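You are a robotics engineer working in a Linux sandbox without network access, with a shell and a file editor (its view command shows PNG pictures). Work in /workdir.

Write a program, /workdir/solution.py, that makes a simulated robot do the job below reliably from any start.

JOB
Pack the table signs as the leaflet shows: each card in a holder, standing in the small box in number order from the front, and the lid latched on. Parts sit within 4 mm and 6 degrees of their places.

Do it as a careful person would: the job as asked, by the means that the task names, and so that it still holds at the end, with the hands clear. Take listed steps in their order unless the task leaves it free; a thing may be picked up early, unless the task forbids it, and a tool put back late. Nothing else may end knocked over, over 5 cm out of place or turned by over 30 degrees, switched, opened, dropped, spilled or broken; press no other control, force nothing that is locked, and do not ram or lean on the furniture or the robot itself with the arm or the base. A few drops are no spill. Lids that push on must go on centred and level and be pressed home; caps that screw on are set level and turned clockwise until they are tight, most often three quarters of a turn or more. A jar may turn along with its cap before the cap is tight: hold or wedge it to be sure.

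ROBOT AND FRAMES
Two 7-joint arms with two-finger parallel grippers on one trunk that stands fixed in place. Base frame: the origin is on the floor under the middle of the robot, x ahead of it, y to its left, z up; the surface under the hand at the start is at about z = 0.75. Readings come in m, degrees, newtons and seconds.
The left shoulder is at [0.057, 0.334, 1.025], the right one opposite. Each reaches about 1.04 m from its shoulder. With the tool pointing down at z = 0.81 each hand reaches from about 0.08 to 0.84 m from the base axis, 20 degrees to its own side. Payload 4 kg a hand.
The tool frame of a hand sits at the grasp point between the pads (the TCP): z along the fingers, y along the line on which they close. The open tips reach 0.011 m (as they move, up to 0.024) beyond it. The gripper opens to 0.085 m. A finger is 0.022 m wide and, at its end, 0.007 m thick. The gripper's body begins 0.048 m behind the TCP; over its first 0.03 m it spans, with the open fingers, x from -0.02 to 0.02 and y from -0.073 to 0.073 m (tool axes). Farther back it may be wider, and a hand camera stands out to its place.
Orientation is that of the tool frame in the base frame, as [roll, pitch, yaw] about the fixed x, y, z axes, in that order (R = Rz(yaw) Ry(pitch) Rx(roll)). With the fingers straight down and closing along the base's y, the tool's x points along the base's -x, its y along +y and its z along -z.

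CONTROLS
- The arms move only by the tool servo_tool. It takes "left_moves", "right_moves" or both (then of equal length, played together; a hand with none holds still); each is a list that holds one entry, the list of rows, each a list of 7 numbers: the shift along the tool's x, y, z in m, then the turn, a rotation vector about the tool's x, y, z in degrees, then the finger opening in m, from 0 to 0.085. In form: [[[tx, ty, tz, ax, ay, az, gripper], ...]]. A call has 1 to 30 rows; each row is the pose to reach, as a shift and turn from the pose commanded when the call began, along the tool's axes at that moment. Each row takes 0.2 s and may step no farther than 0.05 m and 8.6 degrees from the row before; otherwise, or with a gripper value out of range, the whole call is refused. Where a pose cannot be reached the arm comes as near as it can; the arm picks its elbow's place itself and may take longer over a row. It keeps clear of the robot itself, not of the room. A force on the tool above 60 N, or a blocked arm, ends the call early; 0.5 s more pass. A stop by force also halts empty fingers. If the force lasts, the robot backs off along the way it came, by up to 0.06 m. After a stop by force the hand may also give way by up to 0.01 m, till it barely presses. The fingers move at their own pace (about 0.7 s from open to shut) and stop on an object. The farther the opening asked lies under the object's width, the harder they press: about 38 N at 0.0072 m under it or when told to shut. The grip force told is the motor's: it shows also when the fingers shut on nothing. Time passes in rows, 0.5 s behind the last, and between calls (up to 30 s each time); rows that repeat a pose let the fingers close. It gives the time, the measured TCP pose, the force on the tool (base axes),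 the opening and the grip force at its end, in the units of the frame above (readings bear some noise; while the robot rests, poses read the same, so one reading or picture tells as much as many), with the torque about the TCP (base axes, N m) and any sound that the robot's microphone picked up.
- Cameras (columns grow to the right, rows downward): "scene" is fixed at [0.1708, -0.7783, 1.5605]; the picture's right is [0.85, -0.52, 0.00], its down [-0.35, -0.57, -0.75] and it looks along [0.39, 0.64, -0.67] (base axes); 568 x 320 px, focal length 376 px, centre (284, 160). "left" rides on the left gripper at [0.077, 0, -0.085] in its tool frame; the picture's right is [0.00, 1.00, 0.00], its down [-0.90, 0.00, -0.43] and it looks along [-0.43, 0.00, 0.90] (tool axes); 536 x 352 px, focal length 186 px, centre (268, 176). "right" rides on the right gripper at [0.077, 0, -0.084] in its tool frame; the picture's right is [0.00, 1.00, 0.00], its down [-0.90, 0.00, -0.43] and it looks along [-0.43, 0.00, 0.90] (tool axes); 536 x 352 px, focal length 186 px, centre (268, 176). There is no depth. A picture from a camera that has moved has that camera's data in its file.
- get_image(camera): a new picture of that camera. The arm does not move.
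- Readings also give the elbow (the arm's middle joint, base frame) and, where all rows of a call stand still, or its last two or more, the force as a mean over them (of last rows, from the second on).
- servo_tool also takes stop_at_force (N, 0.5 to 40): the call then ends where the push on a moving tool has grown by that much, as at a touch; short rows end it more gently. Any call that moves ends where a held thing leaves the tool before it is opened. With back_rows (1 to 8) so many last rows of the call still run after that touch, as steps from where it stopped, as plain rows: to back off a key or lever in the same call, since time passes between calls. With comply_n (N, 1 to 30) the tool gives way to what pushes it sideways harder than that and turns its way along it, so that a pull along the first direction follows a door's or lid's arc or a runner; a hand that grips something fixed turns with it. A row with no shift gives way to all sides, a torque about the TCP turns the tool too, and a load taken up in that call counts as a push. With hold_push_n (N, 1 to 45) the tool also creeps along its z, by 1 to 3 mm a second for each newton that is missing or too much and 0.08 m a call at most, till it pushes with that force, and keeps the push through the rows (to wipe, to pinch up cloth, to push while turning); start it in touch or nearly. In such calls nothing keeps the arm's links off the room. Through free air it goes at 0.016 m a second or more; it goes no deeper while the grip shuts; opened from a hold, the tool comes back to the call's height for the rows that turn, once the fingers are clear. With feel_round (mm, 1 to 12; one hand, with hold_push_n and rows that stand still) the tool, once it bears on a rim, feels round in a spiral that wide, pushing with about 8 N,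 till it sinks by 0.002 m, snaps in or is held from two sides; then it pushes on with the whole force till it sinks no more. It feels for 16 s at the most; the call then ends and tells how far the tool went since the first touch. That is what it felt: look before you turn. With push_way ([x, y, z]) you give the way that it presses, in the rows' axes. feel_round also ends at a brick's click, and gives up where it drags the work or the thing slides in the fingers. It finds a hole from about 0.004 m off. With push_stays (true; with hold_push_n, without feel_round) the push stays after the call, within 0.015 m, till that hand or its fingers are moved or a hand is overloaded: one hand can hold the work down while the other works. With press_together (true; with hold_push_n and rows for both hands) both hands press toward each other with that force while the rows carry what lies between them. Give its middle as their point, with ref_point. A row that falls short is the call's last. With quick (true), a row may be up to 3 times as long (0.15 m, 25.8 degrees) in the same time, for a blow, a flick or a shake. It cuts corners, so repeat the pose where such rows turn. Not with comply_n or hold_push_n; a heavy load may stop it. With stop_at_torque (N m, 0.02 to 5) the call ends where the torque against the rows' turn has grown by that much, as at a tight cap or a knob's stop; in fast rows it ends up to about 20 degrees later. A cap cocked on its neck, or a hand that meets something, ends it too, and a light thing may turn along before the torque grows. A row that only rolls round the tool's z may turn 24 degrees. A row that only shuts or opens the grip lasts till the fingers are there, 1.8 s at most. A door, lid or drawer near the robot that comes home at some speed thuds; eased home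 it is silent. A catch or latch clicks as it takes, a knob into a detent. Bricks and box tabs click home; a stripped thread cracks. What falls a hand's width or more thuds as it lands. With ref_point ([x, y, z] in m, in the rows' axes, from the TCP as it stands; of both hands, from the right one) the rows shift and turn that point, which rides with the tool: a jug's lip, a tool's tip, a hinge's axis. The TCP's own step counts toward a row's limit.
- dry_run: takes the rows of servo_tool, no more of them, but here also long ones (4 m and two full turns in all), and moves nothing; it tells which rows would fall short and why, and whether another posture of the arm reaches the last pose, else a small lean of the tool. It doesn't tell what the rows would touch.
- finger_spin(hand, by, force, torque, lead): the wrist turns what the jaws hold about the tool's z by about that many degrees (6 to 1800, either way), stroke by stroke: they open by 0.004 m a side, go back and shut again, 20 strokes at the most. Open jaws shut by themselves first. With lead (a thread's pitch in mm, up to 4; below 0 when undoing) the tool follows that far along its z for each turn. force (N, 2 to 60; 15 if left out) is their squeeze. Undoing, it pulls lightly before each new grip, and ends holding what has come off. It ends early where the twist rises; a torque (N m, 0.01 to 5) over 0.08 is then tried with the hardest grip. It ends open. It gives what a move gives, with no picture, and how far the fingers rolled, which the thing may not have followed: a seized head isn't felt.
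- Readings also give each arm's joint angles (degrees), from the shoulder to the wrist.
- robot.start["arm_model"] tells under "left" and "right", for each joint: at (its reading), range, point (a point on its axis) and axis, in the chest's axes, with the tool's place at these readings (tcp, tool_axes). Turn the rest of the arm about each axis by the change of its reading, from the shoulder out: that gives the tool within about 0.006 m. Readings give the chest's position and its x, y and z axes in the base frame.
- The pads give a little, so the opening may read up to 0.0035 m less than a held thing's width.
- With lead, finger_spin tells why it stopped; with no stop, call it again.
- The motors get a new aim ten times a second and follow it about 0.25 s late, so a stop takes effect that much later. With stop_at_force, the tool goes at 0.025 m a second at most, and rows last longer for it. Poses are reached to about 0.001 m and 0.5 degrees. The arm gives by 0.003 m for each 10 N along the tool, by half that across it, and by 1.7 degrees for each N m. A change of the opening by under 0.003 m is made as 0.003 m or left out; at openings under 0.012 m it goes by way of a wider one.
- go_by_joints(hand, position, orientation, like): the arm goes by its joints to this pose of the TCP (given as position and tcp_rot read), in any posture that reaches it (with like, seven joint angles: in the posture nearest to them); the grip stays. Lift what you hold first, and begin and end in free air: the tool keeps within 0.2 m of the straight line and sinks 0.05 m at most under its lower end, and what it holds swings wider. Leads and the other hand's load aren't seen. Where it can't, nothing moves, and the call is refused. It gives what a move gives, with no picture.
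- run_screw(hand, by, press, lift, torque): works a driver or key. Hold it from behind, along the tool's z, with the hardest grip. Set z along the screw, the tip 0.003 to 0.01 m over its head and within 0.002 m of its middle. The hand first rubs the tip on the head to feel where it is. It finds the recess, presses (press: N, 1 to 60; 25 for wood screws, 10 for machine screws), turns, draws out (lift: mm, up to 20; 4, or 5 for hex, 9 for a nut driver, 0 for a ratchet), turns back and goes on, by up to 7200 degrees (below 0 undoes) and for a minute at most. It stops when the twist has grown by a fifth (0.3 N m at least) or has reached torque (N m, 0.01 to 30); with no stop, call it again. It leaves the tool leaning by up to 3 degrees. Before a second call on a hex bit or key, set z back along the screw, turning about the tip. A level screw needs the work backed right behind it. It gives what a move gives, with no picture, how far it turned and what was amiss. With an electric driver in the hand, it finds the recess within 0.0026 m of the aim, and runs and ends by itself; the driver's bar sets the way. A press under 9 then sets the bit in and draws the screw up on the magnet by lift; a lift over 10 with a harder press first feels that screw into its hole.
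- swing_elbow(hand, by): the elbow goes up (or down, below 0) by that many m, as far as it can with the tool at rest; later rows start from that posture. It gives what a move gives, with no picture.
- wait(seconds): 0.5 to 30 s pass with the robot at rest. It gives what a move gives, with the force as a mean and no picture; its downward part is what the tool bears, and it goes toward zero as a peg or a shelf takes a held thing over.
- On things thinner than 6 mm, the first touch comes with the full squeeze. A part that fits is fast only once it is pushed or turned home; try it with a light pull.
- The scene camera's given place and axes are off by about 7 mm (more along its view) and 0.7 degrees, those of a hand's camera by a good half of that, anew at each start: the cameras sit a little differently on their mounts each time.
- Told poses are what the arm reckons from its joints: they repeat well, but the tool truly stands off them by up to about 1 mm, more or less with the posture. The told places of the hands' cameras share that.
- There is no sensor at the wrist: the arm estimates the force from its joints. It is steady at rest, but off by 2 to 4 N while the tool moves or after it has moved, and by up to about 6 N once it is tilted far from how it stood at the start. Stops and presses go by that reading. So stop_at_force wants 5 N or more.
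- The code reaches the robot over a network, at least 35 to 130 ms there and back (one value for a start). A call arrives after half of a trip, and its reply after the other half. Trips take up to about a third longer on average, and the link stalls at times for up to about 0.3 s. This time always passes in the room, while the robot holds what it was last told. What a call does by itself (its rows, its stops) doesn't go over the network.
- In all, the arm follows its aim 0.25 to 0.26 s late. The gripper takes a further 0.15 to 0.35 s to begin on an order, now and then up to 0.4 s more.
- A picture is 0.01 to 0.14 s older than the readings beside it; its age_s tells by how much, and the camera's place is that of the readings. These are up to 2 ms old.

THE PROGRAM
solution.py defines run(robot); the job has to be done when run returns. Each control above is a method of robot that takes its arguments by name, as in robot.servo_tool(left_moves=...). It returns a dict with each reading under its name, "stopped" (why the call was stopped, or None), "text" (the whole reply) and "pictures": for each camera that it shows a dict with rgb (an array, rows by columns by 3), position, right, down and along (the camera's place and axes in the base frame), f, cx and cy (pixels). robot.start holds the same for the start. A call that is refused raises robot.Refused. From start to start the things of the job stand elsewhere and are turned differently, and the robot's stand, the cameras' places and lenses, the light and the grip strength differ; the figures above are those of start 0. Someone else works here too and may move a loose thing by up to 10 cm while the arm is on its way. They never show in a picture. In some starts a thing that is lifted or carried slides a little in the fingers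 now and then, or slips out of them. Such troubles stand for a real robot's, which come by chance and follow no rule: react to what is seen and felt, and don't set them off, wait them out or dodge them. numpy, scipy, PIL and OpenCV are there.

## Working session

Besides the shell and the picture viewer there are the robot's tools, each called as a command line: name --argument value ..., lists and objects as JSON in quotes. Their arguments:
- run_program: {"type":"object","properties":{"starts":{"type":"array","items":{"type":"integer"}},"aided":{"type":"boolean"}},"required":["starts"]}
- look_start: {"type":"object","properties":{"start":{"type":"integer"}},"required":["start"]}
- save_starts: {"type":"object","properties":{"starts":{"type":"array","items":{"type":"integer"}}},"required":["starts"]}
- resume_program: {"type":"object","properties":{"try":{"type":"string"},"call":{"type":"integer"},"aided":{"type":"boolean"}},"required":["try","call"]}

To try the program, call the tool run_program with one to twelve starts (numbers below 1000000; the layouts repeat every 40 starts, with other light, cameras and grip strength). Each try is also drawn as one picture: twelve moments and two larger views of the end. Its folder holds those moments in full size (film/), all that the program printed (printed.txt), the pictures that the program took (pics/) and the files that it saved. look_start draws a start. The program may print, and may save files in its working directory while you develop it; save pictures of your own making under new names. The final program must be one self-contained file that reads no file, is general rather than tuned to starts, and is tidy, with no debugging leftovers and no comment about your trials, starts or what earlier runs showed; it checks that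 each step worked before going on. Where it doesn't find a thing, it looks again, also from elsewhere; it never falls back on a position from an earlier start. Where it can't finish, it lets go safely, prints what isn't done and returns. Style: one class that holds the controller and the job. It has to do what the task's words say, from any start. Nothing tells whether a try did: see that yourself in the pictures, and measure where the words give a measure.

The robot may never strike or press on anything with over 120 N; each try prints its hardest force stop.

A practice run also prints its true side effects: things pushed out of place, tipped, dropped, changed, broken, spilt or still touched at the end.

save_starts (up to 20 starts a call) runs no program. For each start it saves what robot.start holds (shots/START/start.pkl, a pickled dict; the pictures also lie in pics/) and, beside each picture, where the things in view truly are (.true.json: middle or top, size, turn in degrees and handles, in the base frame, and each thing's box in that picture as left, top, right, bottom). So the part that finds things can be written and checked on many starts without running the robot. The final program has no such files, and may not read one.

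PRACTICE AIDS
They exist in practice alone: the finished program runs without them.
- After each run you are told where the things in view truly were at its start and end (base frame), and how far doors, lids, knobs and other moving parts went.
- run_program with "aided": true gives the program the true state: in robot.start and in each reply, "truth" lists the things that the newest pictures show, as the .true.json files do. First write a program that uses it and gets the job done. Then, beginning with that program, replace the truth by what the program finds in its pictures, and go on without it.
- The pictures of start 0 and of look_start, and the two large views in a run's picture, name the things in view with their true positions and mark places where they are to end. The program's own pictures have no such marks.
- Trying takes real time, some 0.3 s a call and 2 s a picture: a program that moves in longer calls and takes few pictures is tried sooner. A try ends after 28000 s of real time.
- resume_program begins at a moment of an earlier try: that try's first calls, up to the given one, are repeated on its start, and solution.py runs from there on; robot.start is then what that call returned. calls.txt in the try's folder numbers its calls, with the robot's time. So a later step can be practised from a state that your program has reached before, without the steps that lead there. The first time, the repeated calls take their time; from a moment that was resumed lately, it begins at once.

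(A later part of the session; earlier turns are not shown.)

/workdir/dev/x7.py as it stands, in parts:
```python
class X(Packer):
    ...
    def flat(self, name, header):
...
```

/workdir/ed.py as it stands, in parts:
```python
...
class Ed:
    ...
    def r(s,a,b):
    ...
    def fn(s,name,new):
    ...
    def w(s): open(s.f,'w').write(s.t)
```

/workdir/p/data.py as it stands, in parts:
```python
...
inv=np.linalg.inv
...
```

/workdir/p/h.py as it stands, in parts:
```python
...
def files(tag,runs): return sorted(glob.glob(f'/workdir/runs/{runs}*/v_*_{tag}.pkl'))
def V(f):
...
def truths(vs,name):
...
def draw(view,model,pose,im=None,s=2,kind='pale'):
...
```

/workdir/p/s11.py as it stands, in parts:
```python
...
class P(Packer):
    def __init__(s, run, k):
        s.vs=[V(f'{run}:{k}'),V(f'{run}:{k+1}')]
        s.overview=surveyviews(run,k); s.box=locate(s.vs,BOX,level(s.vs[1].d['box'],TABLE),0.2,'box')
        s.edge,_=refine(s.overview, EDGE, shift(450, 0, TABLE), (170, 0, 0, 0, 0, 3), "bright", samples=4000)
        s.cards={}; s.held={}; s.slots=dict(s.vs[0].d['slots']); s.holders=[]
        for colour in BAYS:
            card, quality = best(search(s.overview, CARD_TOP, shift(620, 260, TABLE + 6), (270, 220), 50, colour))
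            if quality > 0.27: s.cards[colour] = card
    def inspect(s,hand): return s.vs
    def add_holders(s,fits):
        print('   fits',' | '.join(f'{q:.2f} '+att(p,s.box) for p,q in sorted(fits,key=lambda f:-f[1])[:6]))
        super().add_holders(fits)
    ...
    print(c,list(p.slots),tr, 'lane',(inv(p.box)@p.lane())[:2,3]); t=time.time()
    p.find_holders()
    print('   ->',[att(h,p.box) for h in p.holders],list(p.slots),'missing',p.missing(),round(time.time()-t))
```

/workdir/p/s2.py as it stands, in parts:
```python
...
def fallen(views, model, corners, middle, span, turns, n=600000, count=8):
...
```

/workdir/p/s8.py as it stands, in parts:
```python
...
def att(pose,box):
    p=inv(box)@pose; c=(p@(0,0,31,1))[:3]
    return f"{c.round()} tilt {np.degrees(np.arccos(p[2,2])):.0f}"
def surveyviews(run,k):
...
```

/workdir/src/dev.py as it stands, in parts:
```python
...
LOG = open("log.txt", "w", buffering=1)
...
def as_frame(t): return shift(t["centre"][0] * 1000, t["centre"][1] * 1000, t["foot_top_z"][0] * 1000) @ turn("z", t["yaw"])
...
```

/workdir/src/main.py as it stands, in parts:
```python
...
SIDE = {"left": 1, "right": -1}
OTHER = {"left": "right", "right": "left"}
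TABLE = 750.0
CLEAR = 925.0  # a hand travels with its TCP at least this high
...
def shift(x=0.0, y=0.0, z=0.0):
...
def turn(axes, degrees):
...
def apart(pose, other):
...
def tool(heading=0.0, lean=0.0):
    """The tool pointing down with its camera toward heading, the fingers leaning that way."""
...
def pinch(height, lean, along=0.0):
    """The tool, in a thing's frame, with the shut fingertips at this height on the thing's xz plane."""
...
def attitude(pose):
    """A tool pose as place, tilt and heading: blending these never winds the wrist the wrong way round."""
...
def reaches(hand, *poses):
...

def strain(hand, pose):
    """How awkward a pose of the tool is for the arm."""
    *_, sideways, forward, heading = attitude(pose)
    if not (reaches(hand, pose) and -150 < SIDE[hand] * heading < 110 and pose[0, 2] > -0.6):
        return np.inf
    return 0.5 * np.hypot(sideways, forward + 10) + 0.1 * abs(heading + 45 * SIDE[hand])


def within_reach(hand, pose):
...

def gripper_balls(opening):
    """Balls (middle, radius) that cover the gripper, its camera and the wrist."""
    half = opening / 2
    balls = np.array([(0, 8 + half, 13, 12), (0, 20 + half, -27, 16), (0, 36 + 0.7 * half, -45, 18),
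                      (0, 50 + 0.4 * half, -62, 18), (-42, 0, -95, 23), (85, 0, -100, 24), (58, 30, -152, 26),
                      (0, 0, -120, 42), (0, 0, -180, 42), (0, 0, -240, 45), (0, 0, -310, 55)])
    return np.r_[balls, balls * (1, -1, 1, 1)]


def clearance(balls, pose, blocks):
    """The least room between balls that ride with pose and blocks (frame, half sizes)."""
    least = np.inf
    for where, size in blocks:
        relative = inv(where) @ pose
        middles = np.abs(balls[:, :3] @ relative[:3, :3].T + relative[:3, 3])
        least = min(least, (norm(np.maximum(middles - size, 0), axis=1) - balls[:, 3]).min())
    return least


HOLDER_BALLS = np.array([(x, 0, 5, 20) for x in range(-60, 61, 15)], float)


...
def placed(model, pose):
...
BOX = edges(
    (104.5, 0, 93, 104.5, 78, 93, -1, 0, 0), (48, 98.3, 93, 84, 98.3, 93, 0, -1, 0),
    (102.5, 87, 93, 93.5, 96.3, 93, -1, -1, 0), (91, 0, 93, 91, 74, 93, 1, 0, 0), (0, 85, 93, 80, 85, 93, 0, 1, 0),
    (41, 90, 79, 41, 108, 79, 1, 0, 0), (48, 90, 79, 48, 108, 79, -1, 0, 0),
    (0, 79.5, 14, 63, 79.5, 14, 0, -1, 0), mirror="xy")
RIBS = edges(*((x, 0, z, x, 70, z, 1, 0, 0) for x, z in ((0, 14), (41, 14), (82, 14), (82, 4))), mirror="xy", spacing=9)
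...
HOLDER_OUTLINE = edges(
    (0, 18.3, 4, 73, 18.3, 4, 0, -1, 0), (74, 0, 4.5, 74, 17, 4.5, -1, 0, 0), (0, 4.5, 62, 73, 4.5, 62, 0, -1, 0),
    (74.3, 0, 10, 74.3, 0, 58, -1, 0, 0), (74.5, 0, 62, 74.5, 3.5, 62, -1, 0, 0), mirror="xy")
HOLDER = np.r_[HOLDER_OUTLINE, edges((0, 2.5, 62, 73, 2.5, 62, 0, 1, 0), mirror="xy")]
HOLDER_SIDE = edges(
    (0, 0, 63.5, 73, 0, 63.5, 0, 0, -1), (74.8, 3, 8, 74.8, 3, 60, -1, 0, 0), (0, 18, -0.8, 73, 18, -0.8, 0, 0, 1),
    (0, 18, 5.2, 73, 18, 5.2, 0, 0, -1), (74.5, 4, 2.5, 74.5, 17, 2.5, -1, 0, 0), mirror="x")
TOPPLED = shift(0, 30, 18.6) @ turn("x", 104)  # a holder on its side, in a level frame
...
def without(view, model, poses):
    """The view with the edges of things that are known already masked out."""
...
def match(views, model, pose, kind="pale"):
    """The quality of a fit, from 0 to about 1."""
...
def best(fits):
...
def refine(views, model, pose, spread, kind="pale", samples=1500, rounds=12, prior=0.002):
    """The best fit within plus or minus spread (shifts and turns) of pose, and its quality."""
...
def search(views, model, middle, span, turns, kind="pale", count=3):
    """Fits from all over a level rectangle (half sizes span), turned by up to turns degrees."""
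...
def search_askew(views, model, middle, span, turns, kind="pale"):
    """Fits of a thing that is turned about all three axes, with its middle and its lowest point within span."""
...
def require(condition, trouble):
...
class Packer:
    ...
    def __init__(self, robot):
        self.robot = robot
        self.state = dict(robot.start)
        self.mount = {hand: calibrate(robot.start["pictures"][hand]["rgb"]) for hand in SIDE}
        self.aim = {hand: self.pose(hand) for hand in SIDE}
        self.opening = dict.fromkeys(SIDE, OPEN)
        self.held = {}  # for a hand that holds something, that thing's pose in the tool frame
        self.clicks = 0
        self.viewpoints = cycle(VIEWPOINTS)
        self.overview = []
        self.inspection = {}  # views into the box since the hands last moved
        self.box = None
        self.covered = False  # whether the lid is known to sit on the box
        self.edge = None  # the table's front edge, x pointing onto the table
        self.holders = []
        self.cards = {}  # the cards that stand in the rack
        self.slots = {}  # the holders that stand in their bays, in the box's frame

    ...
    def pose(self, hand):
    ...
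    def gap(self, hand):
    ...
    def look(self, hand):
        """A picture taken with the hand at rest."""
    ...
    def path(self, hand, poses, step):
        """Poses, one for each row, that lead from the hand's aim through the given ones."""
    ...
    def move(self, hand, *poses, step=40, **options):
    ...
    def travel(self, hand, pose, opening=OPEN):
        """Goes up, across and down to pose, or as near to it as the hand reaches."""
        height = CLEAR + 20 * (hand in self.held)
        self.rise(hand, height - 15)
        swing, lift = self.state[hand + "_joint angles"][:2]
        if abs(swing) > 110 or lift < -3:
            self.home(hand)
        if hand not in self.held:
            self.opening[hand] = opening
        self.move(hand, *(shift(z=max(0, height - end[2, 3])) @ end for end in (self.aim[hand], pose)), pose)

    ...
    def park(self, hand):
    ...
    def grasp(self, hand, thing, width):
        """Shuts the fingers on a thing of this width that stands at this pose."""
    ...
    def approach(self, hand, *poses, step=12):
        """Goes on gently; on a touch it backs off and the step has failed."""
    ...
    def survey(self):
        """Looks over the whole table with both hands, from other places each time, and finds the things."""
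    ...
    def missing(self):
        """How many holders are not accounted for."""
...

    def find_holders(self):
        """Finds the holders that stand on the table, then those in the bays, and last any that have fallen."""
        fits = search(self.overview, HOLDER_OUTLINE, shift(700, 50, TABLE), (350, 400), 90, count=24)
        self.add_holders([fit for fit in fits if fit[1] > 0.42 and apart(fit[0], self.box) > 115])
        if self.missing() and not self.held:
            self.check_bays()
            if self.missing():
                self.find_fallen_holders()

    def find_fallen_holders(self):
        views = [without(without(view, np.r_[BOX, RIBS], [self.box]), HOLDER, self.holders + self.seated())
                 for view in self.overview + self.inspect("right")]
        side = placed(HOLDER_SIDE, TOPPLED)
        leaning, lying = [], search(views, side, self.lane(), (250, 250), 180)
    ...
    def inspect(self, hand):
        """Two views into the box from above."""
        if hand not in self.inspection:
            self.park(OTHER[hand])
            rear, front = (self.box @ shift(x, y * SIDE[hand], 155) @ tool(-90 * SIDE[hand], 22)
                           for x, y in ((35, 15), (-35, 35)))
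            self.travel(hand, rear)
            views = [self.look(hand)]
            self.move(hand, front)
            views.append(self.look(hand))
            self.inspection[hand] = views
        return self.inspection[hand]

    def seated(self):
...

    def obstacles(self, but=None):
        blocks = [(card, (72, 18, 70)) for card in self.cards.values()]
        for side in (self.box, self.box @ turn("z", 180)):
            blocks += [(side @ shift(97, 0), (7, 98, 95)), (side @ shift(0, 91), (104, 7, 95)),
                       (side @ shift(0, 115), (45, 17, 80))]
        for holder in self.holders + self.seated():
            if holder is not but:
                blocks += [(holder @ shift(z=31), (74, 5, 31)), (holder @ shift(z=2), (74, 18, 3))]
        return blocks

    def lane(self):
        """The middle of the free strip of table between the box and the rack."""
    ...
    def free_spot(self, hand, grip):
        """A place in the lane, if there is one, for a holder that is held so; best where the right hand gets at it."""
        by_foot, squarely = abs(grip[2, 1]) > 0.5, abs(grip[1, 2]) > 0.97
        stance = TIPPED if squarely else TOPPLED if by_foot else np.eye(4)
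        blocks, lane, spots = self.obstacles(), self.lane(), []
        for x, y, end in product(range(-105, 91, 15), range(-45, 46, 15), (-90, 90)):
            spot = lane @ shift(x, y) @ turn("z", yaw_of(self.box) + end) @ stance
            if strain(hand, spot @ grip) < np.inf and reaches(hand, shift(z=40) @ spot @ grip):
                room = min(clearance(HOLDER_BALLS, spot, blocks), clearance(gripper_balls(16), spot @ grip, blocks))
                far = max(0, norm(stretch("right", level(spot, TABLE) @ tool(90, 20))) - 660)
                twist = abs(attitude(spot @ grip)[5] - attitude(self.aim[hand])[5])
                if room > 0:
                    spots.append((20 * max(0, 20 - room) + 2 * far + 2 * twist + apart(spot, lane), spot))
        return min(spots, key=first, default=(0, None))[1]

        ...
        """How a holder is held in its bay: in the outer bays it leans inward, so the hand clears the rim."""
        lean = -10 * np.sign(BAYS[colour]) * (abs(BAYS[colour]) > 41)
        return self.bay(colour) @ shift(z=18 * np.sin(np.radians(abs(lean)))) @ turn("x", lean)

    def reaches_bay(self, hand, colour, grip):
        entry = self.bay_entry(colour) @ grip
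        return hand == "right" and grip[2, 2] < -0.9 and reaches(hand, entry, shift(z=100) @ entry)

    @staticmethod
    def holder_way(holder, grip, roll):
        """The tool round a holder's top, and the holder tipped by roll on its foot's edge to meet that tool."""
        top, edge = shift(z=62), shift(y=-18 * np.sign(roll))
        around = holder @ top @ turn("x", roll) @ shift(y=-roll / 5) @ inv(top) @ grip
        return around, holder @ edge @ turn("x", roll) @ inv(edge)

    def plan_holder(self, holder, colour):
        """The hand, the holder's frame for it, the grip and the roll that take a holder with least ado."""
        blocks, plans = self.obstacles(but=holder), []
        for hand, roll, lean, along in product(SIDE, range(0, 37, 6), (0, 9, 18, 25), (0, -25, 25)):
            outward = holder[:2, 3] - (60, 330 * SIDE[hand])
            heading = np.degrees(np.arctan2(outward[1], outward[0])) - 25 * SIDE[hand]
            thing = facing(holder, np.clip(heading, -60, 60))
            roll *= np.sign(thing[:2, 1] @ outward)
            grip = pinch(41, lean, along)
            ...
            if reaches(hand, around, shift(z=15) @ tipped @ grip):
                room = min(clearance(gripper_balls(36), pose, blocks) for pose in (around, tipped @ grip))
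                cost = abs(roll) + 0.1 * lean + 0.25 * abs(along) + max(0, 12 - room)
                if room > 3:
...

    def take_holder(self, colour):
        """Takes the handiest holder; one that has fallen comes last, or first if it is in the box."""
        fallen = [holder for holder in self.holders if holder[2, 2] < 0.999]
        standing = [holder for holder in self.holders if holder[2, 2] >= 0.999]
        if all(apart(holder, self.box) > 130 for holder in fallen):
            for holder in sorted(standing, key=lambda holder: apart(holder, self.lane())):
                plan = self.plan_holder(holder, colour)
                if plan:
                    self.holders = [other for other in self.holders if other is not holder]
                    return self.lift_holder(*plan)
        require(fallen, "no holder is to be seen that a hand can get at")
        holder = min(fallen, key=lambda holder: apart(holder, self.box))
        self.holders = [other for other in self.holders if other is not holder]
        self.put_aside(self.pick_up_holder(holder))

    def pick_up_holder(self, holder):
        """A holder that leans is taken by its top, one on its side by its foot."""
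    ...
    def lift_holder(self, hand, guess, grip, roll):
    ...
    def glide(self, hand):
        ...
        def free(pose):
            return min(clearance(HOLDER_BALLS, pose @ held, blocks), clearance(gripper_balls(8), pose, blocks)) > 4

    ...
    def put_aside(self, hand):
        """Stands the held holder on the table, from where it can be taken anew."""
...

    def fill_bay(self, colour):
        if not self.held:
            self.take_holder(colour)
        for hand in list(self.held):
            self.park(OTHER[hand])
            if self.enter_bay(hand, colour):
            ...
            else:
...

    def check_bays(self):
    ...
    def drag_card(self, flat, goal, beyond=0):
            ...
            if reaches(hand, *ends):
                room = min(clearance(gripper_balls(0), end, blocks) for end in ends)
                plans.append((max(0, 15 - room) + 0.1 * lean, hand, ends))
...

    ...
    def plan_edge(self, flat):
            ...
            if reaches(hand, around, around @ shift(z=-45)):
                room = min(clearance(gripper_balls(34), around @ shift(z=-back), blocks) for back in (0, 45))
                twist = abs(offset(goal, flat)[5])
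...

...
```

View /workdir/v/a.png

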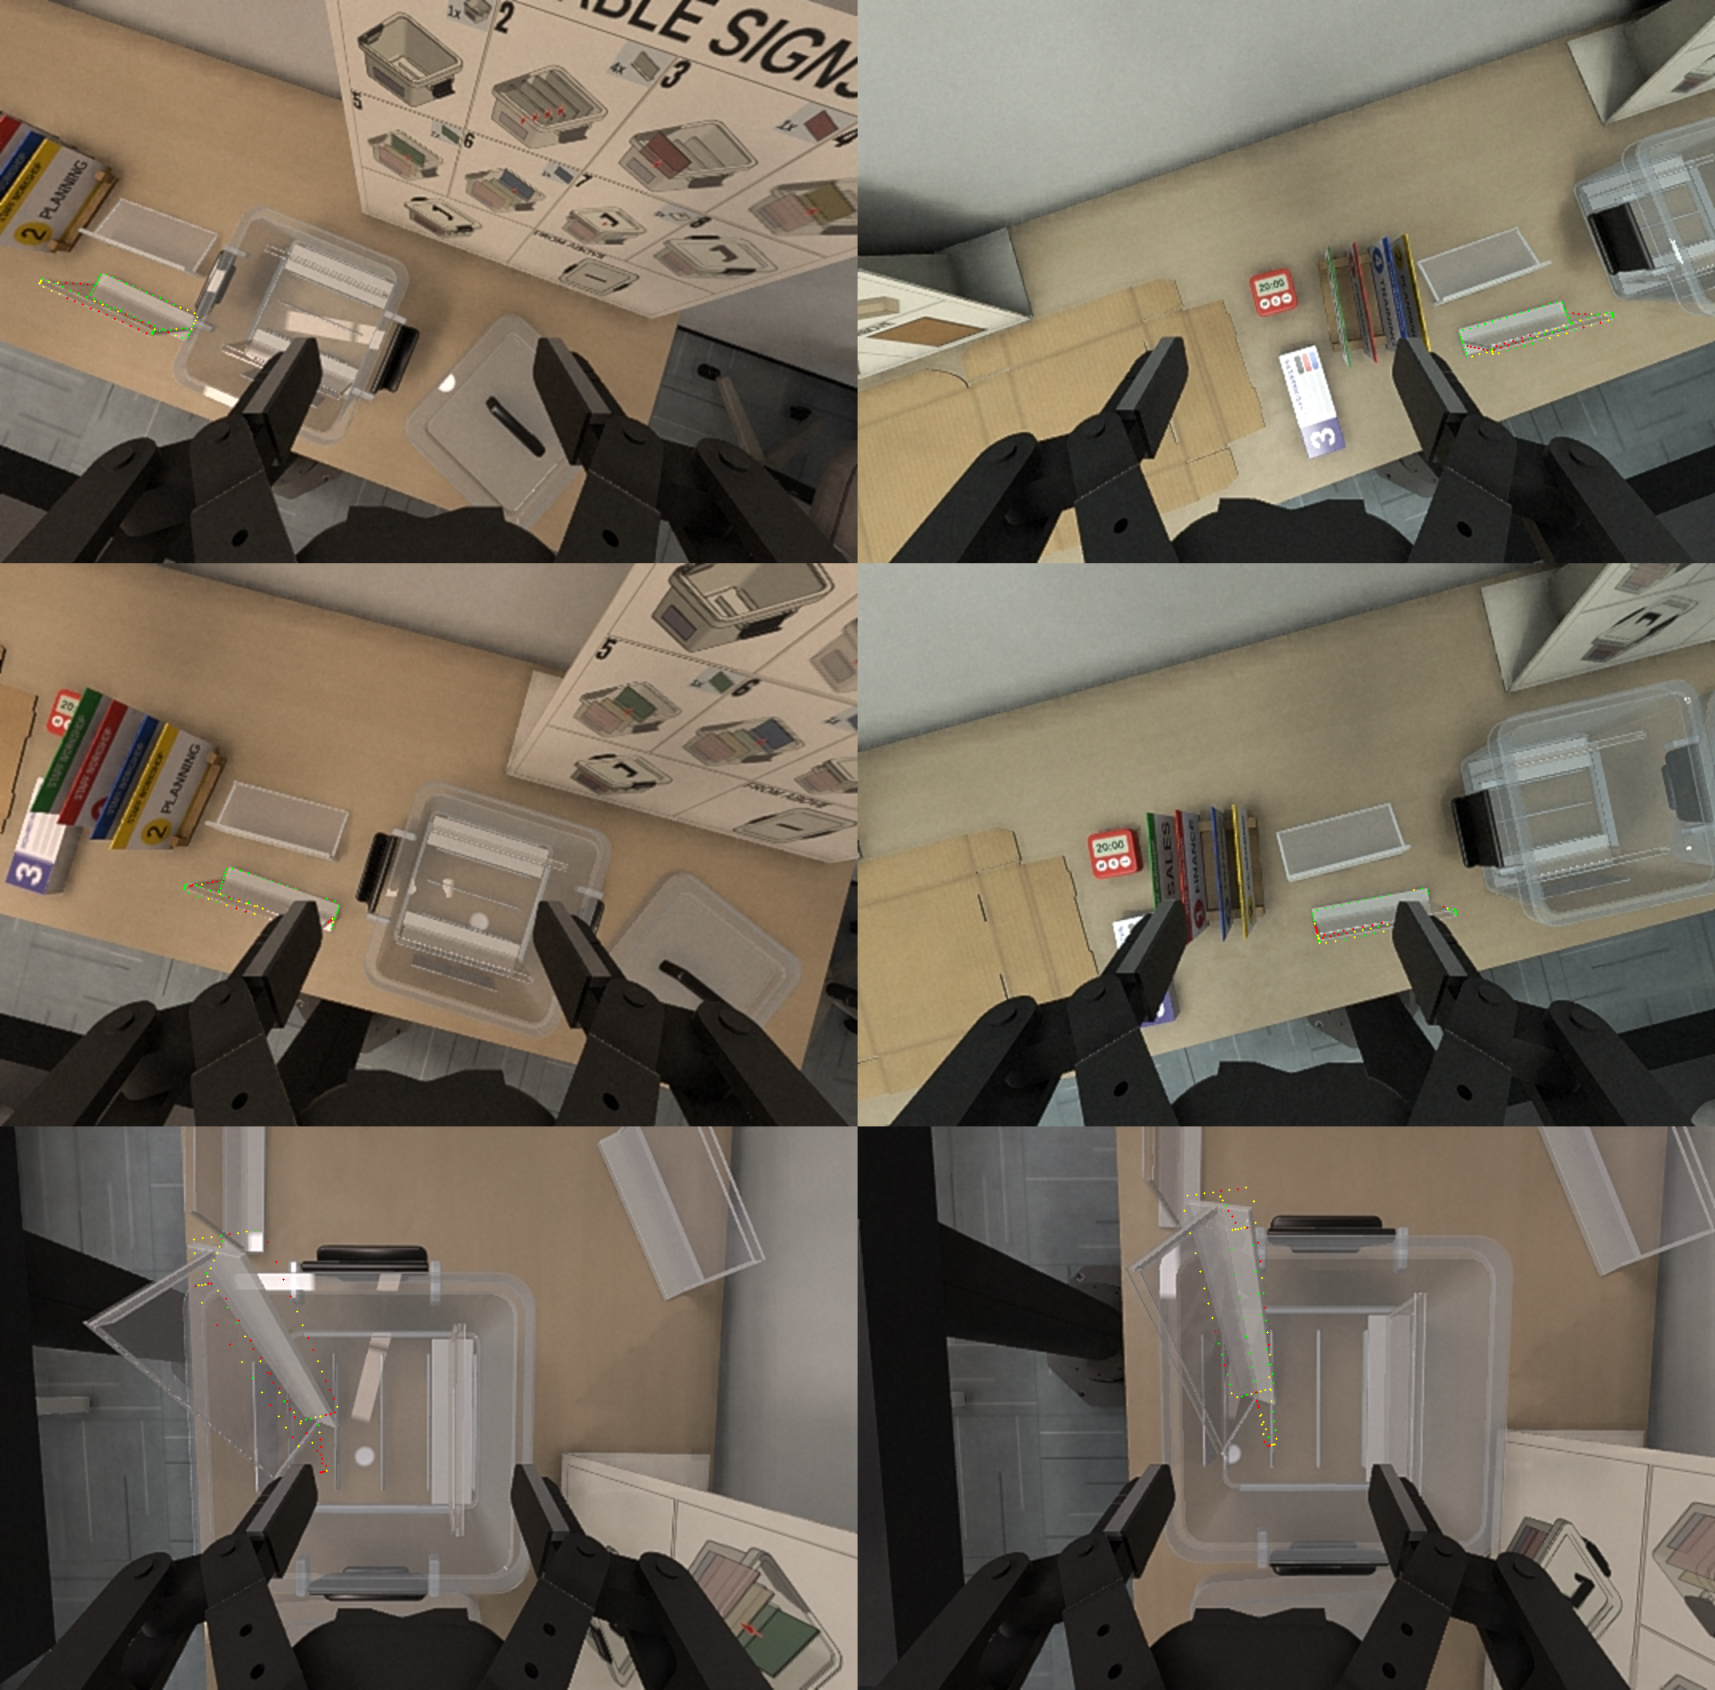

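```bash
cd /workdir/p; cat > s13.py <<'EOF'
from h import *
import sys
part=int(sys.argv[1])
out=[]
runs=sorted({os.path.dirname(f).split('/')[-1] for r in ('035','039','046','051') for f in files('survey',r)})
for run in runs[part::2]:
    fs=files('survey',run); n=0
    for k in range(0,len(fs)-3,4):
        vs=[V(f) for f in fs[k:k+4]]
        if len(vs[0].d['slots'])==4 or n>3: continue
        n+=1
        bx=truths(vs,'small clear')
        if not bx: continue
        box=as_frame(bx[0]); ts=truths(vs,'holder')
        stand=[t for t in ts if t['tilt']<2 and abs(t['centre'][2]-.781)<.002]
        fits=[f for f in search(vs,HOLDER_OUTLINE,shift(700,50,TABLE),(350,400),90,count=24) if apart(f[0],box)>115]
        tq=[max([q for p,q in fits if apart(p,as_frame(t))<8],default=0) for t in stand]
        def free(p): return all(abs(x)>130 or np.hypot(y,z-31)>22 for x,y,z,_ in [inv(as_frame(t))@p@(0,0,31,1) for t in stand])
        fq=max([(q,p[:2,3].round().tolist()) for p,q in fits if free(p)],default=(0,None))
        print(run,os.path.basename(fs[k])[2:5],'set',(k//4)%3,'true',np.round(np.sort(tq)*100).astype(int),'false',round(float(fq[0]),2),fq[1],'askew',[t['tilt'] for t in ts if t['tilt']>=2][:2],flush=True)
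EOF
(python s13.py 0 > /tmp/o1 & python s13.py 1 > /tmp/o2; wait; sort /tmp/o1 /tmp/o2)
```

```text
035_start81 001 set 0 true [55 58 59 62] false 0.2 [574.0, -247.0] askew []
035_start82 001 set 0 true [51 61 63 76] false 0.31 [475.0, 82.0] askew []
035_start82 031 set 1 true [] false 0.26 [752.0, -317.0] askew [97, 25]
035_start82 037 set 2 true [] false 0.24 [755.0, -293.0] askew [97, 25]
035_start82 043 set 0 true [] false 0.25 [759.0, -165.0] askew [97, 25]
035_start83 001 set 0 true [45 48 50 56] false 0.25 [566.0, 217.0] askew []
035_start83 031 set 1 true [] false 0.26 [568.0, 313.0] askew [16]
035_start83 037 set 2 true [] false 0.28 [525.0, 266.0] askew [16]
035_start83 043 set 0 true [] false 0.25 [525.0, -259.0] askew [16]
035_start84 001 set 0 true [57 65 71 71] false 0.29 [458.0, 80.0] askew []
035_start85 001 set 0 true [49 53 54 73] false 0.26 [555.0, -259.0] askew []
035_start86 001 set 0 true [54 55 61 70] false 0.23 [576.0, 65.0] askew []
035_start86 031 set 1 true [] false 0.27 [753.0, -284.0] askew [15]
035_start86 037 set 2 true [] false 0.26 [476.0, -117.0] askew [15]
035_start86 043 set 0 true [] false 0.26 [683.0, 383.0] askew [15]
035_start87 001 set 0 true [56 56 68 82] false 0.3 [526.0, 266.0] askew []
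035_start88 001 set 0 true [56 58 61 75] false 0.25 [498.0, 65.0] askew []
035_start89 001 set 0 true [48 51 59 60] false 0.46 [410.0, -17.0] askew []
035_start89 015 set 1 true [ 0 53 58] false 0.23 [614.0, 108.0] askew [20]
035_start89 025 set 2 true [42 61] false 0.31 [476.0, 334.0] askew [18, 35]
035_start89 029 set 0 true [47 61] false 0.5 [410.0, -14.0] askew [18, 104]
035_start90 001 set 0 true [56 65 73 76] false 0.36 [438.0, 34.0] askew []
035_start91 001 set 0 true [57 60 70 76] false 0.26 [574.0, 67.0] askew []
035_start94 001 set 0 true [58 60 69 77] false 0.25 [574.0, -238.0] askew []
035_start94 030 set 1 true [57] false 0.25 [843.0, -317.0] askew [16]
035_start94 042 set 2 true [] false 0.29 [621.0, 447.0] askew [3, 15]
035_start94 048 set 0 true [] false 0.27 [574.0, -240.0] askew [3, 15]
039_start81 001 set 0 true [54 56 60 62] false 0.33 [577.0, 339.0] askew []
039_start81 014 set 1 true [50 53 59] false 0.27 [506.0, -9.0] askew []
039_start81 032 set 2 true [57] false 0.23 [575.0, -68.0] askew []
039_start81 040 set 0 true [61] false 0.32 [577.0, 338.0] askew []
039_start82 001 set 0 true [57 62 65 77] false 0.29 [585.0, 104.0] askew []
039_start82 022 set 1 true [55 70] false 0.28 [759.0, -166.0] askew []
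039_start83 001 set 0 true [46 59 60 61] false 0.33 [456.0, 169.0] askew []
039_start86 001 set 0 true [48 57 59 76] false 0.27 [574.0, 130.0] askew []
039_start86 024 set 1 true [58] false 0.24 [470.0, -34.0] askew []
039_start86 032 set 2 true [62] false 0.28 [421.0, 37.0] askew []
039_start89 001 set 0 true [49 57 58 69] false 0.29 [420.0, -201.0] askew []
039_start89 023 set 1 true [59] false 0.19 [676.0, -276.0] askew []
039_start94 001 set 0 true [50 59 63 76] false 0.3 [574.0, -225.0] askew []
039_start94 014 set 1 true [48 61 72] false 0.39 [487.0, 170.0] askew []
039_start94 022 set 2 true [57 60 79] false 0.3 [601.0, 98.0] askew []
039_start94 038 set 0 true [76] false 0.34 [641.0, 67.0] askew [24]
046_start100 001 set 0 true [48 49 49 67] false 0.26 [573.0, -255.0] askew []
046_start101 001 set 0 true [56 65 66 74] false 0.29 [489.0, 15.0] askew []
046_start101 026 set 1 true [62] false 0.23 [518.0, -53.0] askew []
046_start102 001 set 0 true [53 62 70 86] false 0.31 [576.0, 223.0] askew []
046_start102 014 set 1 true [57 76 87] false 0.3 [517.0, -33.0] askew []
046_start103 001 set 0 true [54 57 66 81] false 0.28 [493.0, 223.0] askew []
046_start103 026 set 1 true [48] false 0.33 [505.0, 182.0] askew []
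046_start104 001 set 0 true [59 70 73 84] false 0.25 [691.0, 99.0] askew []
046_start105 001 set 0 true [56 57 64 73] false 0.32 [462.0, 12.0] askew []
046_start105 023 set 1 true [79] false 0.0 None askew []
046_start106 001 set 0 true [56 57 64 71] false 0.36 [459.0, 4.0] askew []
046_start107 001 set 0 true [56 68 69 69] false 0.27 [747.0, 26.0] askew []
046_start108 001 set 0 true [56 58 65 84] false 0.34 [433.0, 92.0] askew []
046_start108 024 set 1 true [82] false 0.22 [525.0, -41.0] askew []
046_start109 001 set 0 true [53 65 68 70] false 0.26 [610.0, 174.0] askew []
046_start110 001 set 0 true [46 52 54 62] false 0.27 [500.0, 30.0] askew []
046_start111 001 set 0 true [49 53 55 67] false 0.29 [465.0, -54.0] askew []
051_start1 001 set 0 true [49 52 58 59] false 0.26 [489.0, 105.0] askew []
051_start1 010 set 1 true [52 55 55 63] false 0.3 [500.0, 17.0] askew []
051_start1 018 set 2 true [53 55 62 71] false 0.31 [576.0, -73.0] askew []
051_start1 032 set 0 true [50 66] false 0.25 [489.0, 105.0] askew [51]
051_start2 001 set 0 true [61 64 65 81] false 0.33 [474.0, 208.0] askew []
051_start2 010 set 1 true [57 59 76] false 0.27 [476.0, -16.0] askew [63]
051_start2 019 set 2 true [51 89] false 0.26 [420.0, -173.0] askew [30, 26]
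051_start2 029 set 0 true [79] false 0.3 [489.0, 72.0] askew [17, 104]
051_start4 001 set 0 true [51 54 54 55] false 0.33 [614.0, 33.0] askew []
051_start4 010 set 1 true [46 49 60] false 0.36 [503.0, 16.0] askew [90]
051_start4 024 set 2 true [65] false 0.26 [456.0, 66.0] askew [104, 90]
051_start4 036 set 0 true [] false 0.28 [414.0, -210.0] askew [104, 104]
051_start5 001 set 0 true [52 57 61 74] false 0.25 [575.0, 159.0] askew []
051_start5 010 set 1 true [49 57 74] false 0.28 [492.0, 98.0] askew []
051_start5 019 set 2 true [59 60 82] false 0.25 [578.0, 181.0] askew []
051_start5 033 set 0 true [73] false 0.0 None askew []
051_start6 001 set 0 true [58 58 67 76] false 0.26 [576.0, 63.0] askew []
051_start6 010 set 1 true [54 66 80] false 0.27 [753.0, -283.0] askew [45]
051_start6 019 set 2 true [60 65 69 82] false 0.28 [578.0, 105.0] askew []
051_start6 033 set 0 true [58 77] false 0.27 [843.0, 5.0] askew [56]
051_start7 001 set 0 true [65 67 67 79] false 0.31 [462.0, 7.0] askew []
051_start7 010 set 1 true [63 66 76] false 0.29 [465.0, 13.0] askew [51]
051_start7 017 set 2 true [58 62 62 74] false 0.27 [461.0, 34.0] askew []
051_start7 031 set 0 true [61 79] false 0.24 [504.0, -21.0] askew []
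```

```bash
cd /workdir; cat > /tmp/e1.py <<'EOF'
import sys; sys.path.insert(0,'/workdir')
from ed import Ed
e=Ed('/workdir/src/main.py')
e.fn('strain','''def strain(hand, pose):
    """How awkward a pose of the tool is for the arm."""
    *_, sideways, forward, heading = attitude(pose)
    outward = 110 if np.hypot(sideways, forward) < 45 else 20
    if not (reaches(hand, pose) and -150 < SIDE[hand] * heading < outward and pose[0, 2] > -0.6):
        return np.inf
    return 0.5 * np.hypot(sideways, forward + 10) + 0.1 * abs(heading + 45 * SIDE[hand])
''')
e.fn('gripper_balls','''def gripper_balls(opening):
    """Balls (middle, radius) that cover the gripper, its camera and the wrist."""
    half = opening / 2
    finger = [(x, half + y, z, radius) for x in (-5, 5) for y, z, radius in ((4, 19, 6), (7, 8, 8), (10, -6, 10))]
    balls = np.array(finger + [(0, 20 + half, -27, 16), (0, 36 + 0.7 * half, -45, 18), (0, 50 + 0.4 * half, -62, 18),
                               (-42, 0, -95, 23), (85, 0, -100, 24), (58, 30, -152, 26), (0, 0, -120, 42),
                               (0, 0, -180, 42), (0, 0, -240, 45), (0, 0, -310, 55)])
    return np.r_[balls, balls * (1, -1, 1, 1)]
''')
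e.fn('clearance','''def clearance(balls, blocks, *poses):
    """The least room between blocks (frame, half sizes) and balls that ride through these poses."""
    frames, sizes = map(np.array, zip(*blocks))
    relative = inv(frames) @ np.array(poses)[:, None]
    middles = np.abs(relative[..., :3, :3] @ balls[:, :3].T + relative[..., :3, 3:])
    return (norm(np.maximum(middles - sizes[..., None], 0), axis=-2) - balls[:, 3]).min()
''')
e.r('''HOLDER_BALLS = np.array([(x, 0, 5, 20) for x in range(-60, 61, 15)], float)
''','''HOLDER_BALLS = np.array([(x, 0, z, radius) for x in range(-60, 61, 15) for z, radius in ((5, 20), (50, 14))])
''')
e.r('''min(clearance(HOLDER_BALLS, spot, blocks), clearance(gripper_balls(16), spot @ grip, blocks))''',
'''min(clearance(HOLDER_BALLS, blocks, spot), clearance(gripper_balls(16), blocks, spot @ grip))''')
e.r('''min(clearance(gripper_balls(36), pose, blocks) for pose in (around, tipped @ grip))''','''clearance(gripper_balls(36), blocks, around, tipped @ grip)''')
e.r('''min(clearance(HOLDER_BALLS, pose @ held, blocks), clearance(gripper_balls(8), pose, blocks))''','''min(clearance(HOLDER_BALLS, blocks, pose @ held), clearance(gripper_balls(8), blocks, pose))''')
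e.r('''min(clearance(gripper_balls(0), end, blocks) for end in ends)''','''clearance(gripper_balls(0), blocks, *ends)''')
e.r('''min(clearance(gripper_balls(34), around @ shift(z=-back), blocks) for back in (0, 45))''','''clearance(gripper_balls(34), blocks, around, around @ shift(z=-45))''')
e.r('''range(-105, 91, 15), range(-45, 46, 15), (-90, 90)''','''range(-105, 151, 15), range(-45, 46, 15), (-90, 90)''')
e.r('''        self.clicks = 0
        self.viewpoints''','''        self.clicks = 0
        self.headroom = 0  # extra height while something that has fallen may stick up
        self.viewpoints''')
e.r('''        height = CLEAR + 20 * (hand in self.held)''','''        height = CLEAR + self.headroom + 20 * (hand in self.held)''')
e.fn('add_holders','''    def unexplained(self, views):
        """The views without the edges of the box and of the holders that are known."""
        views = [without(view, np.r_[BOX, RIBS], [self.box]) for view in views]
        return [without(view, np.r_[HOLDER, HOLDER_SIDE], self.holders + self.seated()) for view in views]

    def add_holders(self, views, candidates):
        """Takes note of the best candidates (model, pose, least quality), one after the other."""
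        def has_room(holder):
            gaps = [inv(other) @ holder @ (0, 0, 31, 1) for other in self.holders + self.seated()]
            return all(abs(x) > 130 or np.hypot(y, z - 31) > 22 for x, y, z, _ in gaps)

        while self.missing():
            rest = self.unexplained(views)
            margins = [(match(rest, model, pose) - least, pose) for model, pose, least in candidates if has_room(pose)]
            margin, holder = max(margins, key=first, default=(0, None))
            if margin <= 0:
                break
            self.holders.append(holder)
''')
e.fn('find_holders','''    def find_holders(self):
        """Finds the holders that stand on the table, then those in the bays, and last any that have fallen."""
        fits = search(self.overview, HOLDER_OUTLINE, shift(700, 50, TABLE), (350, 400), 90, count=24)
        standing = [pose for pose, _ in fits if apart(pose, self.box) > 115]
        self.add_holders(self.overview, [(HOLDER_OUTLINE, pose, 0.42) for pose in standing])
        self.headroom = 45 * bool(self.missing())
        if self.missing() and not self.held:
            self.check_bays()
        if self.missing() and not self.held:
            views = self.overview + self.inspect("right")
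            self.add_holders(views, [(HOLDER_OUTLINE, pose, 0.32) for pose in standing] + self.fallen_holders(views))
        self.headroom = 45 * bool(self.missing() or any(map(self.leans, self.holders)))
''')
e.fn('find_fallen_holders','''    def fallen_holders(self, views):
        views, side = self.unexplained(views), placed(HOLDER_SIDE, TOPPLED)
        leaning, lying = [], search(views, side, self.lane(), (250, 250), 180)
        for middle, span in ((self.box @ shift(z=9), (75, 60, 6)), (self.lane(), (130, 130, 3))):
            leaning += search_askew(views, HOLDER_OUTLINE, middle @ turn("z", 90), span, (55, 70, 35))
            lying += search_askew(views, side, middle, span, (45, 75, 180))
        return ([(HOLDER_OUTLINE, pose, 0.36) for pose, _ in leaning]
                + [(HOLDER_SIDE, pose @ TOPPLED, 0.46) for pose, _ in lying])

    def leans(self, holder):
        """Whether a holder rests on something other than the table."""
        return (holder @ (0, 0, 31, 1))[2] > TABLE + 35 or apart(holder, self.box) < 115
''')
e.r('''        if hand not in self.inspection:
            self.park(OTHER[hand])
            rear, front = (self.box @ shift(x, y * SIDE[hand], 155) @ tool(-90 * SIDE[hand], 22)
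''','''        if (hand, self.headroom) not in self.inspection:
            self.park(OTHER[hand])
            rear, front = (self.box @ shift(x, y * SIDE[hand], 155 + self.headroom) @ tool(-90 * SIDE[hand], 22)
''')
e.r('''            self.inspection[hand] = views
        return self.inspection[hand]''','''            self.inspection[hand, self.headroom] = views
        return self.inspection[hand, self.headroom]''')
e.r('''    def obstacles(self, but=None):''','''    def obstacles(self):''')
e.r('''            if holder is not but:
                blocks += [''','''            blocks += [''')
e.r('''self.obstacles(but=holder)''','''self.obstacles()''')
e.fn('pick_up','''    def plan_rescue(self, thing, grips, width):
        """Ways (hand, grip, tool) to take a thing that lies askew, best first; the tool rolls where room is short."""
        blocks, balls, plans = self.obstacles(), gripper_balls(width + 16), []
        for hand, (cost, grip), roll in product(SIDE, grips, range(-30, 31, 10)):
            around = thing @ grip @ shift(z=10) @ turn("x", roll) @ shift(z=-10)
            way = [around @ shift(z=-back) for back in range(0, 61, 10)] + [shift(z=110) @ around]
            cost += strain(hand, around) + abs(roll)
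            if cost < np.inf and reaches(hand, *way):
                room = clearance(balls, blocks, *way)
                if room > -3:
                    plans.append((cost + 6 * max(0, 6 - room), hand, grip, around))
        return [plan[1:] for plan in sorted(plans, key=first)]

    def rescue(self, thing, plan, width, model, kind="pale"):
        hand, grip, around = plan
        self.park(OTHER[hand])
        self.travel(hand, around @ shift(z=-70))
        _, quality = refine([self.look(hand)], model, thing, (4, 4, 3, 2, 2, 2), kind)
        require(quality > 0.25, "what has fallen is not where it was seen")
        self.fingers(hand, width + 16)
        self.approach(hand, around @ shift(z=-45), around)
        self.grasp(hand, around @ inv(grip), width)
        self.move(hand, shift(z=110) @ self.aim[hand], step=15)
''')
e.fn('take_holder','''    def take_holder(self, colour):
        """Takes the handiest holder: first one that leans on something, last one that lies flat."""
        holders = sorted(self.holders, key=lambda holder: (
            not self.leans(holder), holder[2, 2] < 0.5, apart(holder, self.lane())))
        for holder in holders:
            self.holders = [other for other in holders if other is not holder]
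            plan = holder[2, 2] > 0.999 and self.plan_holder(holder, colour)
            if plan:
                return self.lift_holder(*plan)
            grips, width, model = self.holder_grips(holder)
            for plan in self.plan_rescue(holder, grips, width):
                if self.free_spot(*plan[:2]) is not None:
                    self.rescue(holder, plan, width, model)
                    return self.put_aside(plan[0])
        raise RuntimeError("no holder is to be seen that a hand can get at")
''')
e.fn('pick_up_holder','''    @staticmethod
    def holder_grips(holder):
        """Grips with their costs, the width and the model: by the top if it leans, by the foot if it is on its side."""
        top, foot = [], []
        for end, lean, along in product((0, 180), range(0, 46, 15), range(-60, 61, 15)):
            cost, end = lean + abs(along) / 10, turn("z", end)
            top += [(cost, end @ pinch(43, lean, along)), (cost + 10, end @ pinch(50, lean, along))]
            foot += [(cost, shift(0, 7, 2.5) @ turn("x", -90) @ end @ pinch(lean / 6, lean, along))]
        return (foot, 5, HOLDER_SIDE) if holder[2, 1] > holder[2, 2] else (top, 7.2, HOLDER_OUTLINE)
''')
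e.r('''    def fill_bay(self, colour):
        if not self.held:
''','''    def fill_bay(self, colour):
        if not self.held and self.missing():
            self.survey()
        if not self.held:
''')
e.w()
d=Ed('/workdir/src/dev.py')
d.fn('pick_up','''    def rescue(self, thing, plan, *a, **k):
        print("  rescue", (inv(self.box) @ thing @ (0, 0, 31, 1))[:3], Rotation.from_matrix(thing[:3, :3]).as_euler("xyz", degrees=True), plan[0], attitude(plan[2]), "call", self.calls, "picture", self.count)
        super().rescue(thing, plan, *a, **k)
    def fingers(self, hand, opening):
        super().fingers(hand, opening)
        if opening == 0: print("    shut", hand, round(self.gap(hand), 1), "call", self.calls, file=LOG)
''')
d.w()
EOF
python /tmp/e1.py; awk 'length>120{print FILENAME": "FNR}' src/main.py; tail -30 src/dev.py | head -14
cd p; sed -i 's/s.cards={}; s.held={}/s.headroom=0; s.aim={"left":shift(440,490,1010)@tool(-30,10),"right":shift(550,-200,950)@tool(90,22)}; s.cards={}; s.held={}/; /def add_holders/,+2d' s11.py; sed -i 's/np.arccos(p\[2,2\])/np.arccos(min(1,p[2,2]))/' s8.py
cat >> s11.py <<'EOF'
    p.lift_holder=lambda *plan: print('   lift',plan[0],att(plan[1],p.box),plan[3])
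    p.rescue=lambda h,plan,*a: print('   rescue',att(h,p.box),plan[0],attitude(inv(p.box)@plan[2]),'grip',attitude(plan[1]),'spot',attitude(p.free_spot(*plan[:2])@plan[1]))
    p.put_aside=lambda h: None
    t=time.time()
    try: p.take_holder('green')
    except RuntimeError as e: print('   ',e)
    print('   ',round(time.time()-t))
EOF
(python s11.py 051_start2:14 051_start4:14 051_start4:49 051_start2:33 > /tmp/o1 &  python s11.py 051_start6:37 051_start1:36 051_start4:28 051_start7:58 > /tmp/o2; wait; cat /tmp/o1 /tmp/o2)
```

```text
        view = super().look(hand)
        self.count += 1
        tag = caller()
        view.truth, view.number = self.state.get("truth"), self.count
        cv2.imwrite(f"v_{self.count:03d}_{tag}.png", view.rgb[..., ::-1].astype(np.uint8))
        pickle.dump(dict(hand=hand, tag=tag, call=self.calls, truth=view.truth, mount=self.mount[hand], box=self.box, slots=dict(self.slots), poses={h: self.pose(h) for h in SIDE}, gaps={h: self.gap(h) for h in SIDE}, held=dict(self.held)), open(f"v_{self.count:03d}_{tag}.pkl", "wb"))
        return view
    def survey(self):
        print(f"SURVEY call {self.calls} t {self.state['time_s']} picture {self.count + 1}", file=LOG)
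        if self.calls > 5: print(f"  (call {self.calls}, picture {self.count})")
        super().survey()
    def rescue(self, thing, plan, *a, **k):
        print("  rescue", (inv(self.box) @ thing @ (0, 0, 31, 1))[:3], Rotation.from_matrix(thing[:3, :3]).as_euler("xyz", degrees=True), plan[0], attitude(plan[2]), "call", self.calls, "picture", self.count)
        super().rescue(thing, plan, *a, **k)
051_start2:14 [] {(-173, 188, 31): 0, (-40, 168, 76): 63, (-20, 233, 31): 0, (124, 260, 31): 0} lane [-63.  216.2]
   -> ['[123. 261.  31.] tilt 0', '[-21. 234.  31.] tilt 0', '[-173.  189.   31.] tilt 0', '[-42. 167.  77.] tilt 59'] [] missing 0 38
   rescue [-42. 167.  77.] tilt 59 right [-84.7 157.7  84.1 -32.7  32.5 122.2] grip [ -6.2  32.7   2.5 -90.   -0.   15. ] spot [509.9  97.6 799.7  14.2 -14.7  71.8]
    1
051_start4:14 [] {(-114, 248, 30): 0, (110, 140, 73): 90, (24, 228, 30): 0, (147, 216, 30): 0} lane [-26.9 230.6]
   -> ['[145. 218.  30.] tilt 0', '[ 23. 229.  30.] tilt 0', '[-115.  248.   30.] tilt 0'] [] missing 1 39
   lift right [ 23. 229.  30.] tilt 0 -0.0
    0
051_start4:49 ['blue', 'red'] {(19, 251, 10): 104, (-77, 230, 30): 0, (62, 0, 34): 0, (-62, 0, 34): 0} lane [-27.1 230.7]
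   -> ['[ 18. 252.   8.] tilt 99', '[-79. 231.  30.] tilt 0'] ['blue', 'red'] missing 0 39
   lift right [-79. 231.  30.] tilt 0 -0.0
    0
051_start2:33 ['blue'] {(-63, 1, 39): 17, (-34, 184, 11): 104, (62, 0, 35): 0, (213, 235, 31): 0} lane [ 21.4 233.8]
   -> ['[212. 236.  31.] tilt 0', '[-36. 185.   9.] tilt 101', '[-62.   1.  39.] tilt 18'] ['blue'] missing 0 36
   lift right [212. 236.  31.] tilt 0 -12.0
    0
051_start6:37 ['blue'] {(-118, 223, 31): 0, (62, 0, 35): 0, (-69, 28, 84): 56, (235, 184, 31): 0} lane [-15.2 223.4]
   -> ['[234. 185.  31.] tilt 0', '[-119.  225.   31.] tilt 0', '[-144.  159.    8.] tilt 107'] ['blue'] missing 0 39
   lift right [-119.  225.   31.] tilt 0 -0.0
    0
051_start1:36 ['blue'] {(-138, 219, 31): 0, (-45, 153, 77): 51, (63, 0, 35): 0, (160, 170, 31): 0} lane [-29.2 223.4]
   -> ['[160. 170.  31.] tilt 0', '[-138.  220.   31.] tilt 0', '[-45. 153.  77.] tilt 50'] ['blue'] missing 0 40
   rescue [-45. 153.  77.] tilt 50 left [-43.9 180.7  99.6  -1.9 -50.2 -91. ] grip [ -0.  -0.  67.  -0.   0. 180.] spot [660.8  69.7 817.   -0.    0.   86. ]
    1
051_start4:28 ['blue'] {(13, 251, 10): 104, (110, 140, 73): 90, (62, 0, 34): 0, (147, 216, 30): 0} lane [-26.9 232.6]
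   -> ['[146. 218.  30.] tilt 0', '[ 14. 251.  10.] tilt 100'] ['blue'] missing 1 38
   lift right [146. 218.  30.] tilt 0 -0.0
    0
051_start7:58 ['blue', 'red'] {(-61, -1, 35): 0, (91, 123, 31): 0, (62, 0, 35): 0, (-67, 230, 31): 0, (-21, -1, 35): 0} lane [ 37.7 231.7]
   -> ['[-67. 230.  31.] tilt 0', '[ 91. 123.  31.] tilt 0'] ['blue', 'red'] missing 0 3
   lift right [-67. 230.  31.] tilt 0 -0.0
    0
```

```bash
cd /workdir/p; cat > s12.py <<'EOF'
import sys; sys.argv=sys.argv[:1]
from s11 import *
p=P('051_start6',37)
vs=p.unexplained(p.overview+p.vs)
ims=[]
for M in (HOLDER_OUTLINE,HOLDER_SIDE):
  fits=[]
  for roll in (-50,-35,35,50):
    for yaw in (95,-85):
      g=p.box@shift(-69,28,84)@turn('xyz',(roll,-40 if yaw>0 else 40,yaw))@shift(z=-31)
      fits.append(refine(vs,M,g,(15,15,15,20,15,20),samples=8000,rounds=20))
  h,q=best(fits); print(att(h,p.box),Rotation.from_matrix((inv(p.box)@h)[:3,:3]).as_euler('xyz',degrees=True),q,[round(float(match([v],M,h)),2) for v in vs])
  ims+=[draw(v,M,h) for v in p.vs]
cv2.imwrite('../v/a.png',cv2.resize(np.vstack([np.hstack(ims[k:k+2]) for k in (0,2)]),None,fx=.7,fy=.7,interpolation=cv2.INTER_AREA))
p=P('051_start2',33); h=p.box@shift(-62,1,39)@turn('xyz',(-18,0,90))@shift(z=-31)
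blocks=p.obstacles()
for op in (16,20,23):
  for z in (43,50):
    print(op,z,[round(clearance(gripper_balls(op),blocks,*[h@pinch(z,0)@shift(z=10)@turn('x',r)@shift(z=-10-b) for b in range(0,61,10)]),1) for r in range(-40,41,10)])
EOF
python s12.py
```

```text
[-69.  30.  85.] tilt 56 [ 29.3  49.7 -83.7] 0.47496146 [0.33, 0.01, 0.57, 0.3, 0.63, 0.54]
[-67.  29.  86.] tilt 56 [-31.  -49.2  96.5] 0.3143375 [0.17, -0.06, 0.4, 0.46, 0.4, 0.26]
16 43 [np.float64(-10.0), np.float64(-10.0), np.float64(-10.0), np.float64(-10.0), np.float64(-11.9), np.float64(-14.5), np.float64(-9.3), np.float64(-5.3), np.float64(-1.2)]
16 50 [np.float64(-10.0), np.float64(-10.0), np.float64(-10.0), np.float64(-10.0), np.float64(-10.0), np.float64(-10.0), np.float64(-9.6), np.float64(-6.5), np.float64(-3.4)]
20 43 [np.float64(-10.0), np.float64(-10.0), np.float64(-10.0), np.float64(-10.0), np.float64(-10.0), np.float64(-14.5), np.float64(-9.5), np.float64(-6.3), np.float64(-3.0)]
20 50 [np.float64(-10.0), np.float64(-10.0), np.float64(-10.0), np.float64(-10.0), np.float64(-10.0), np.float64(-10.0), np.float64(-10.0), np.float64(-8.4), np.float64(-5.2)]
23 43 [np.float64(-10.0), np.float64(-10.0), np.float64(-10.0), np.float64(-10.0), np.float64(-10.0), np.float64(-13.4), np.float64(-10.0), np.float64(-7.7), np.float64(-4.4)]
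23 50 [np.float64(-10.0), np.float64(-10.0), np.float64(-10.0), np.float64(-10.0), np.float64(-10.0), np.float64(-10.0), np.float64(-10.0), np.float64(-9.9), np.float64(-6.6)]
```

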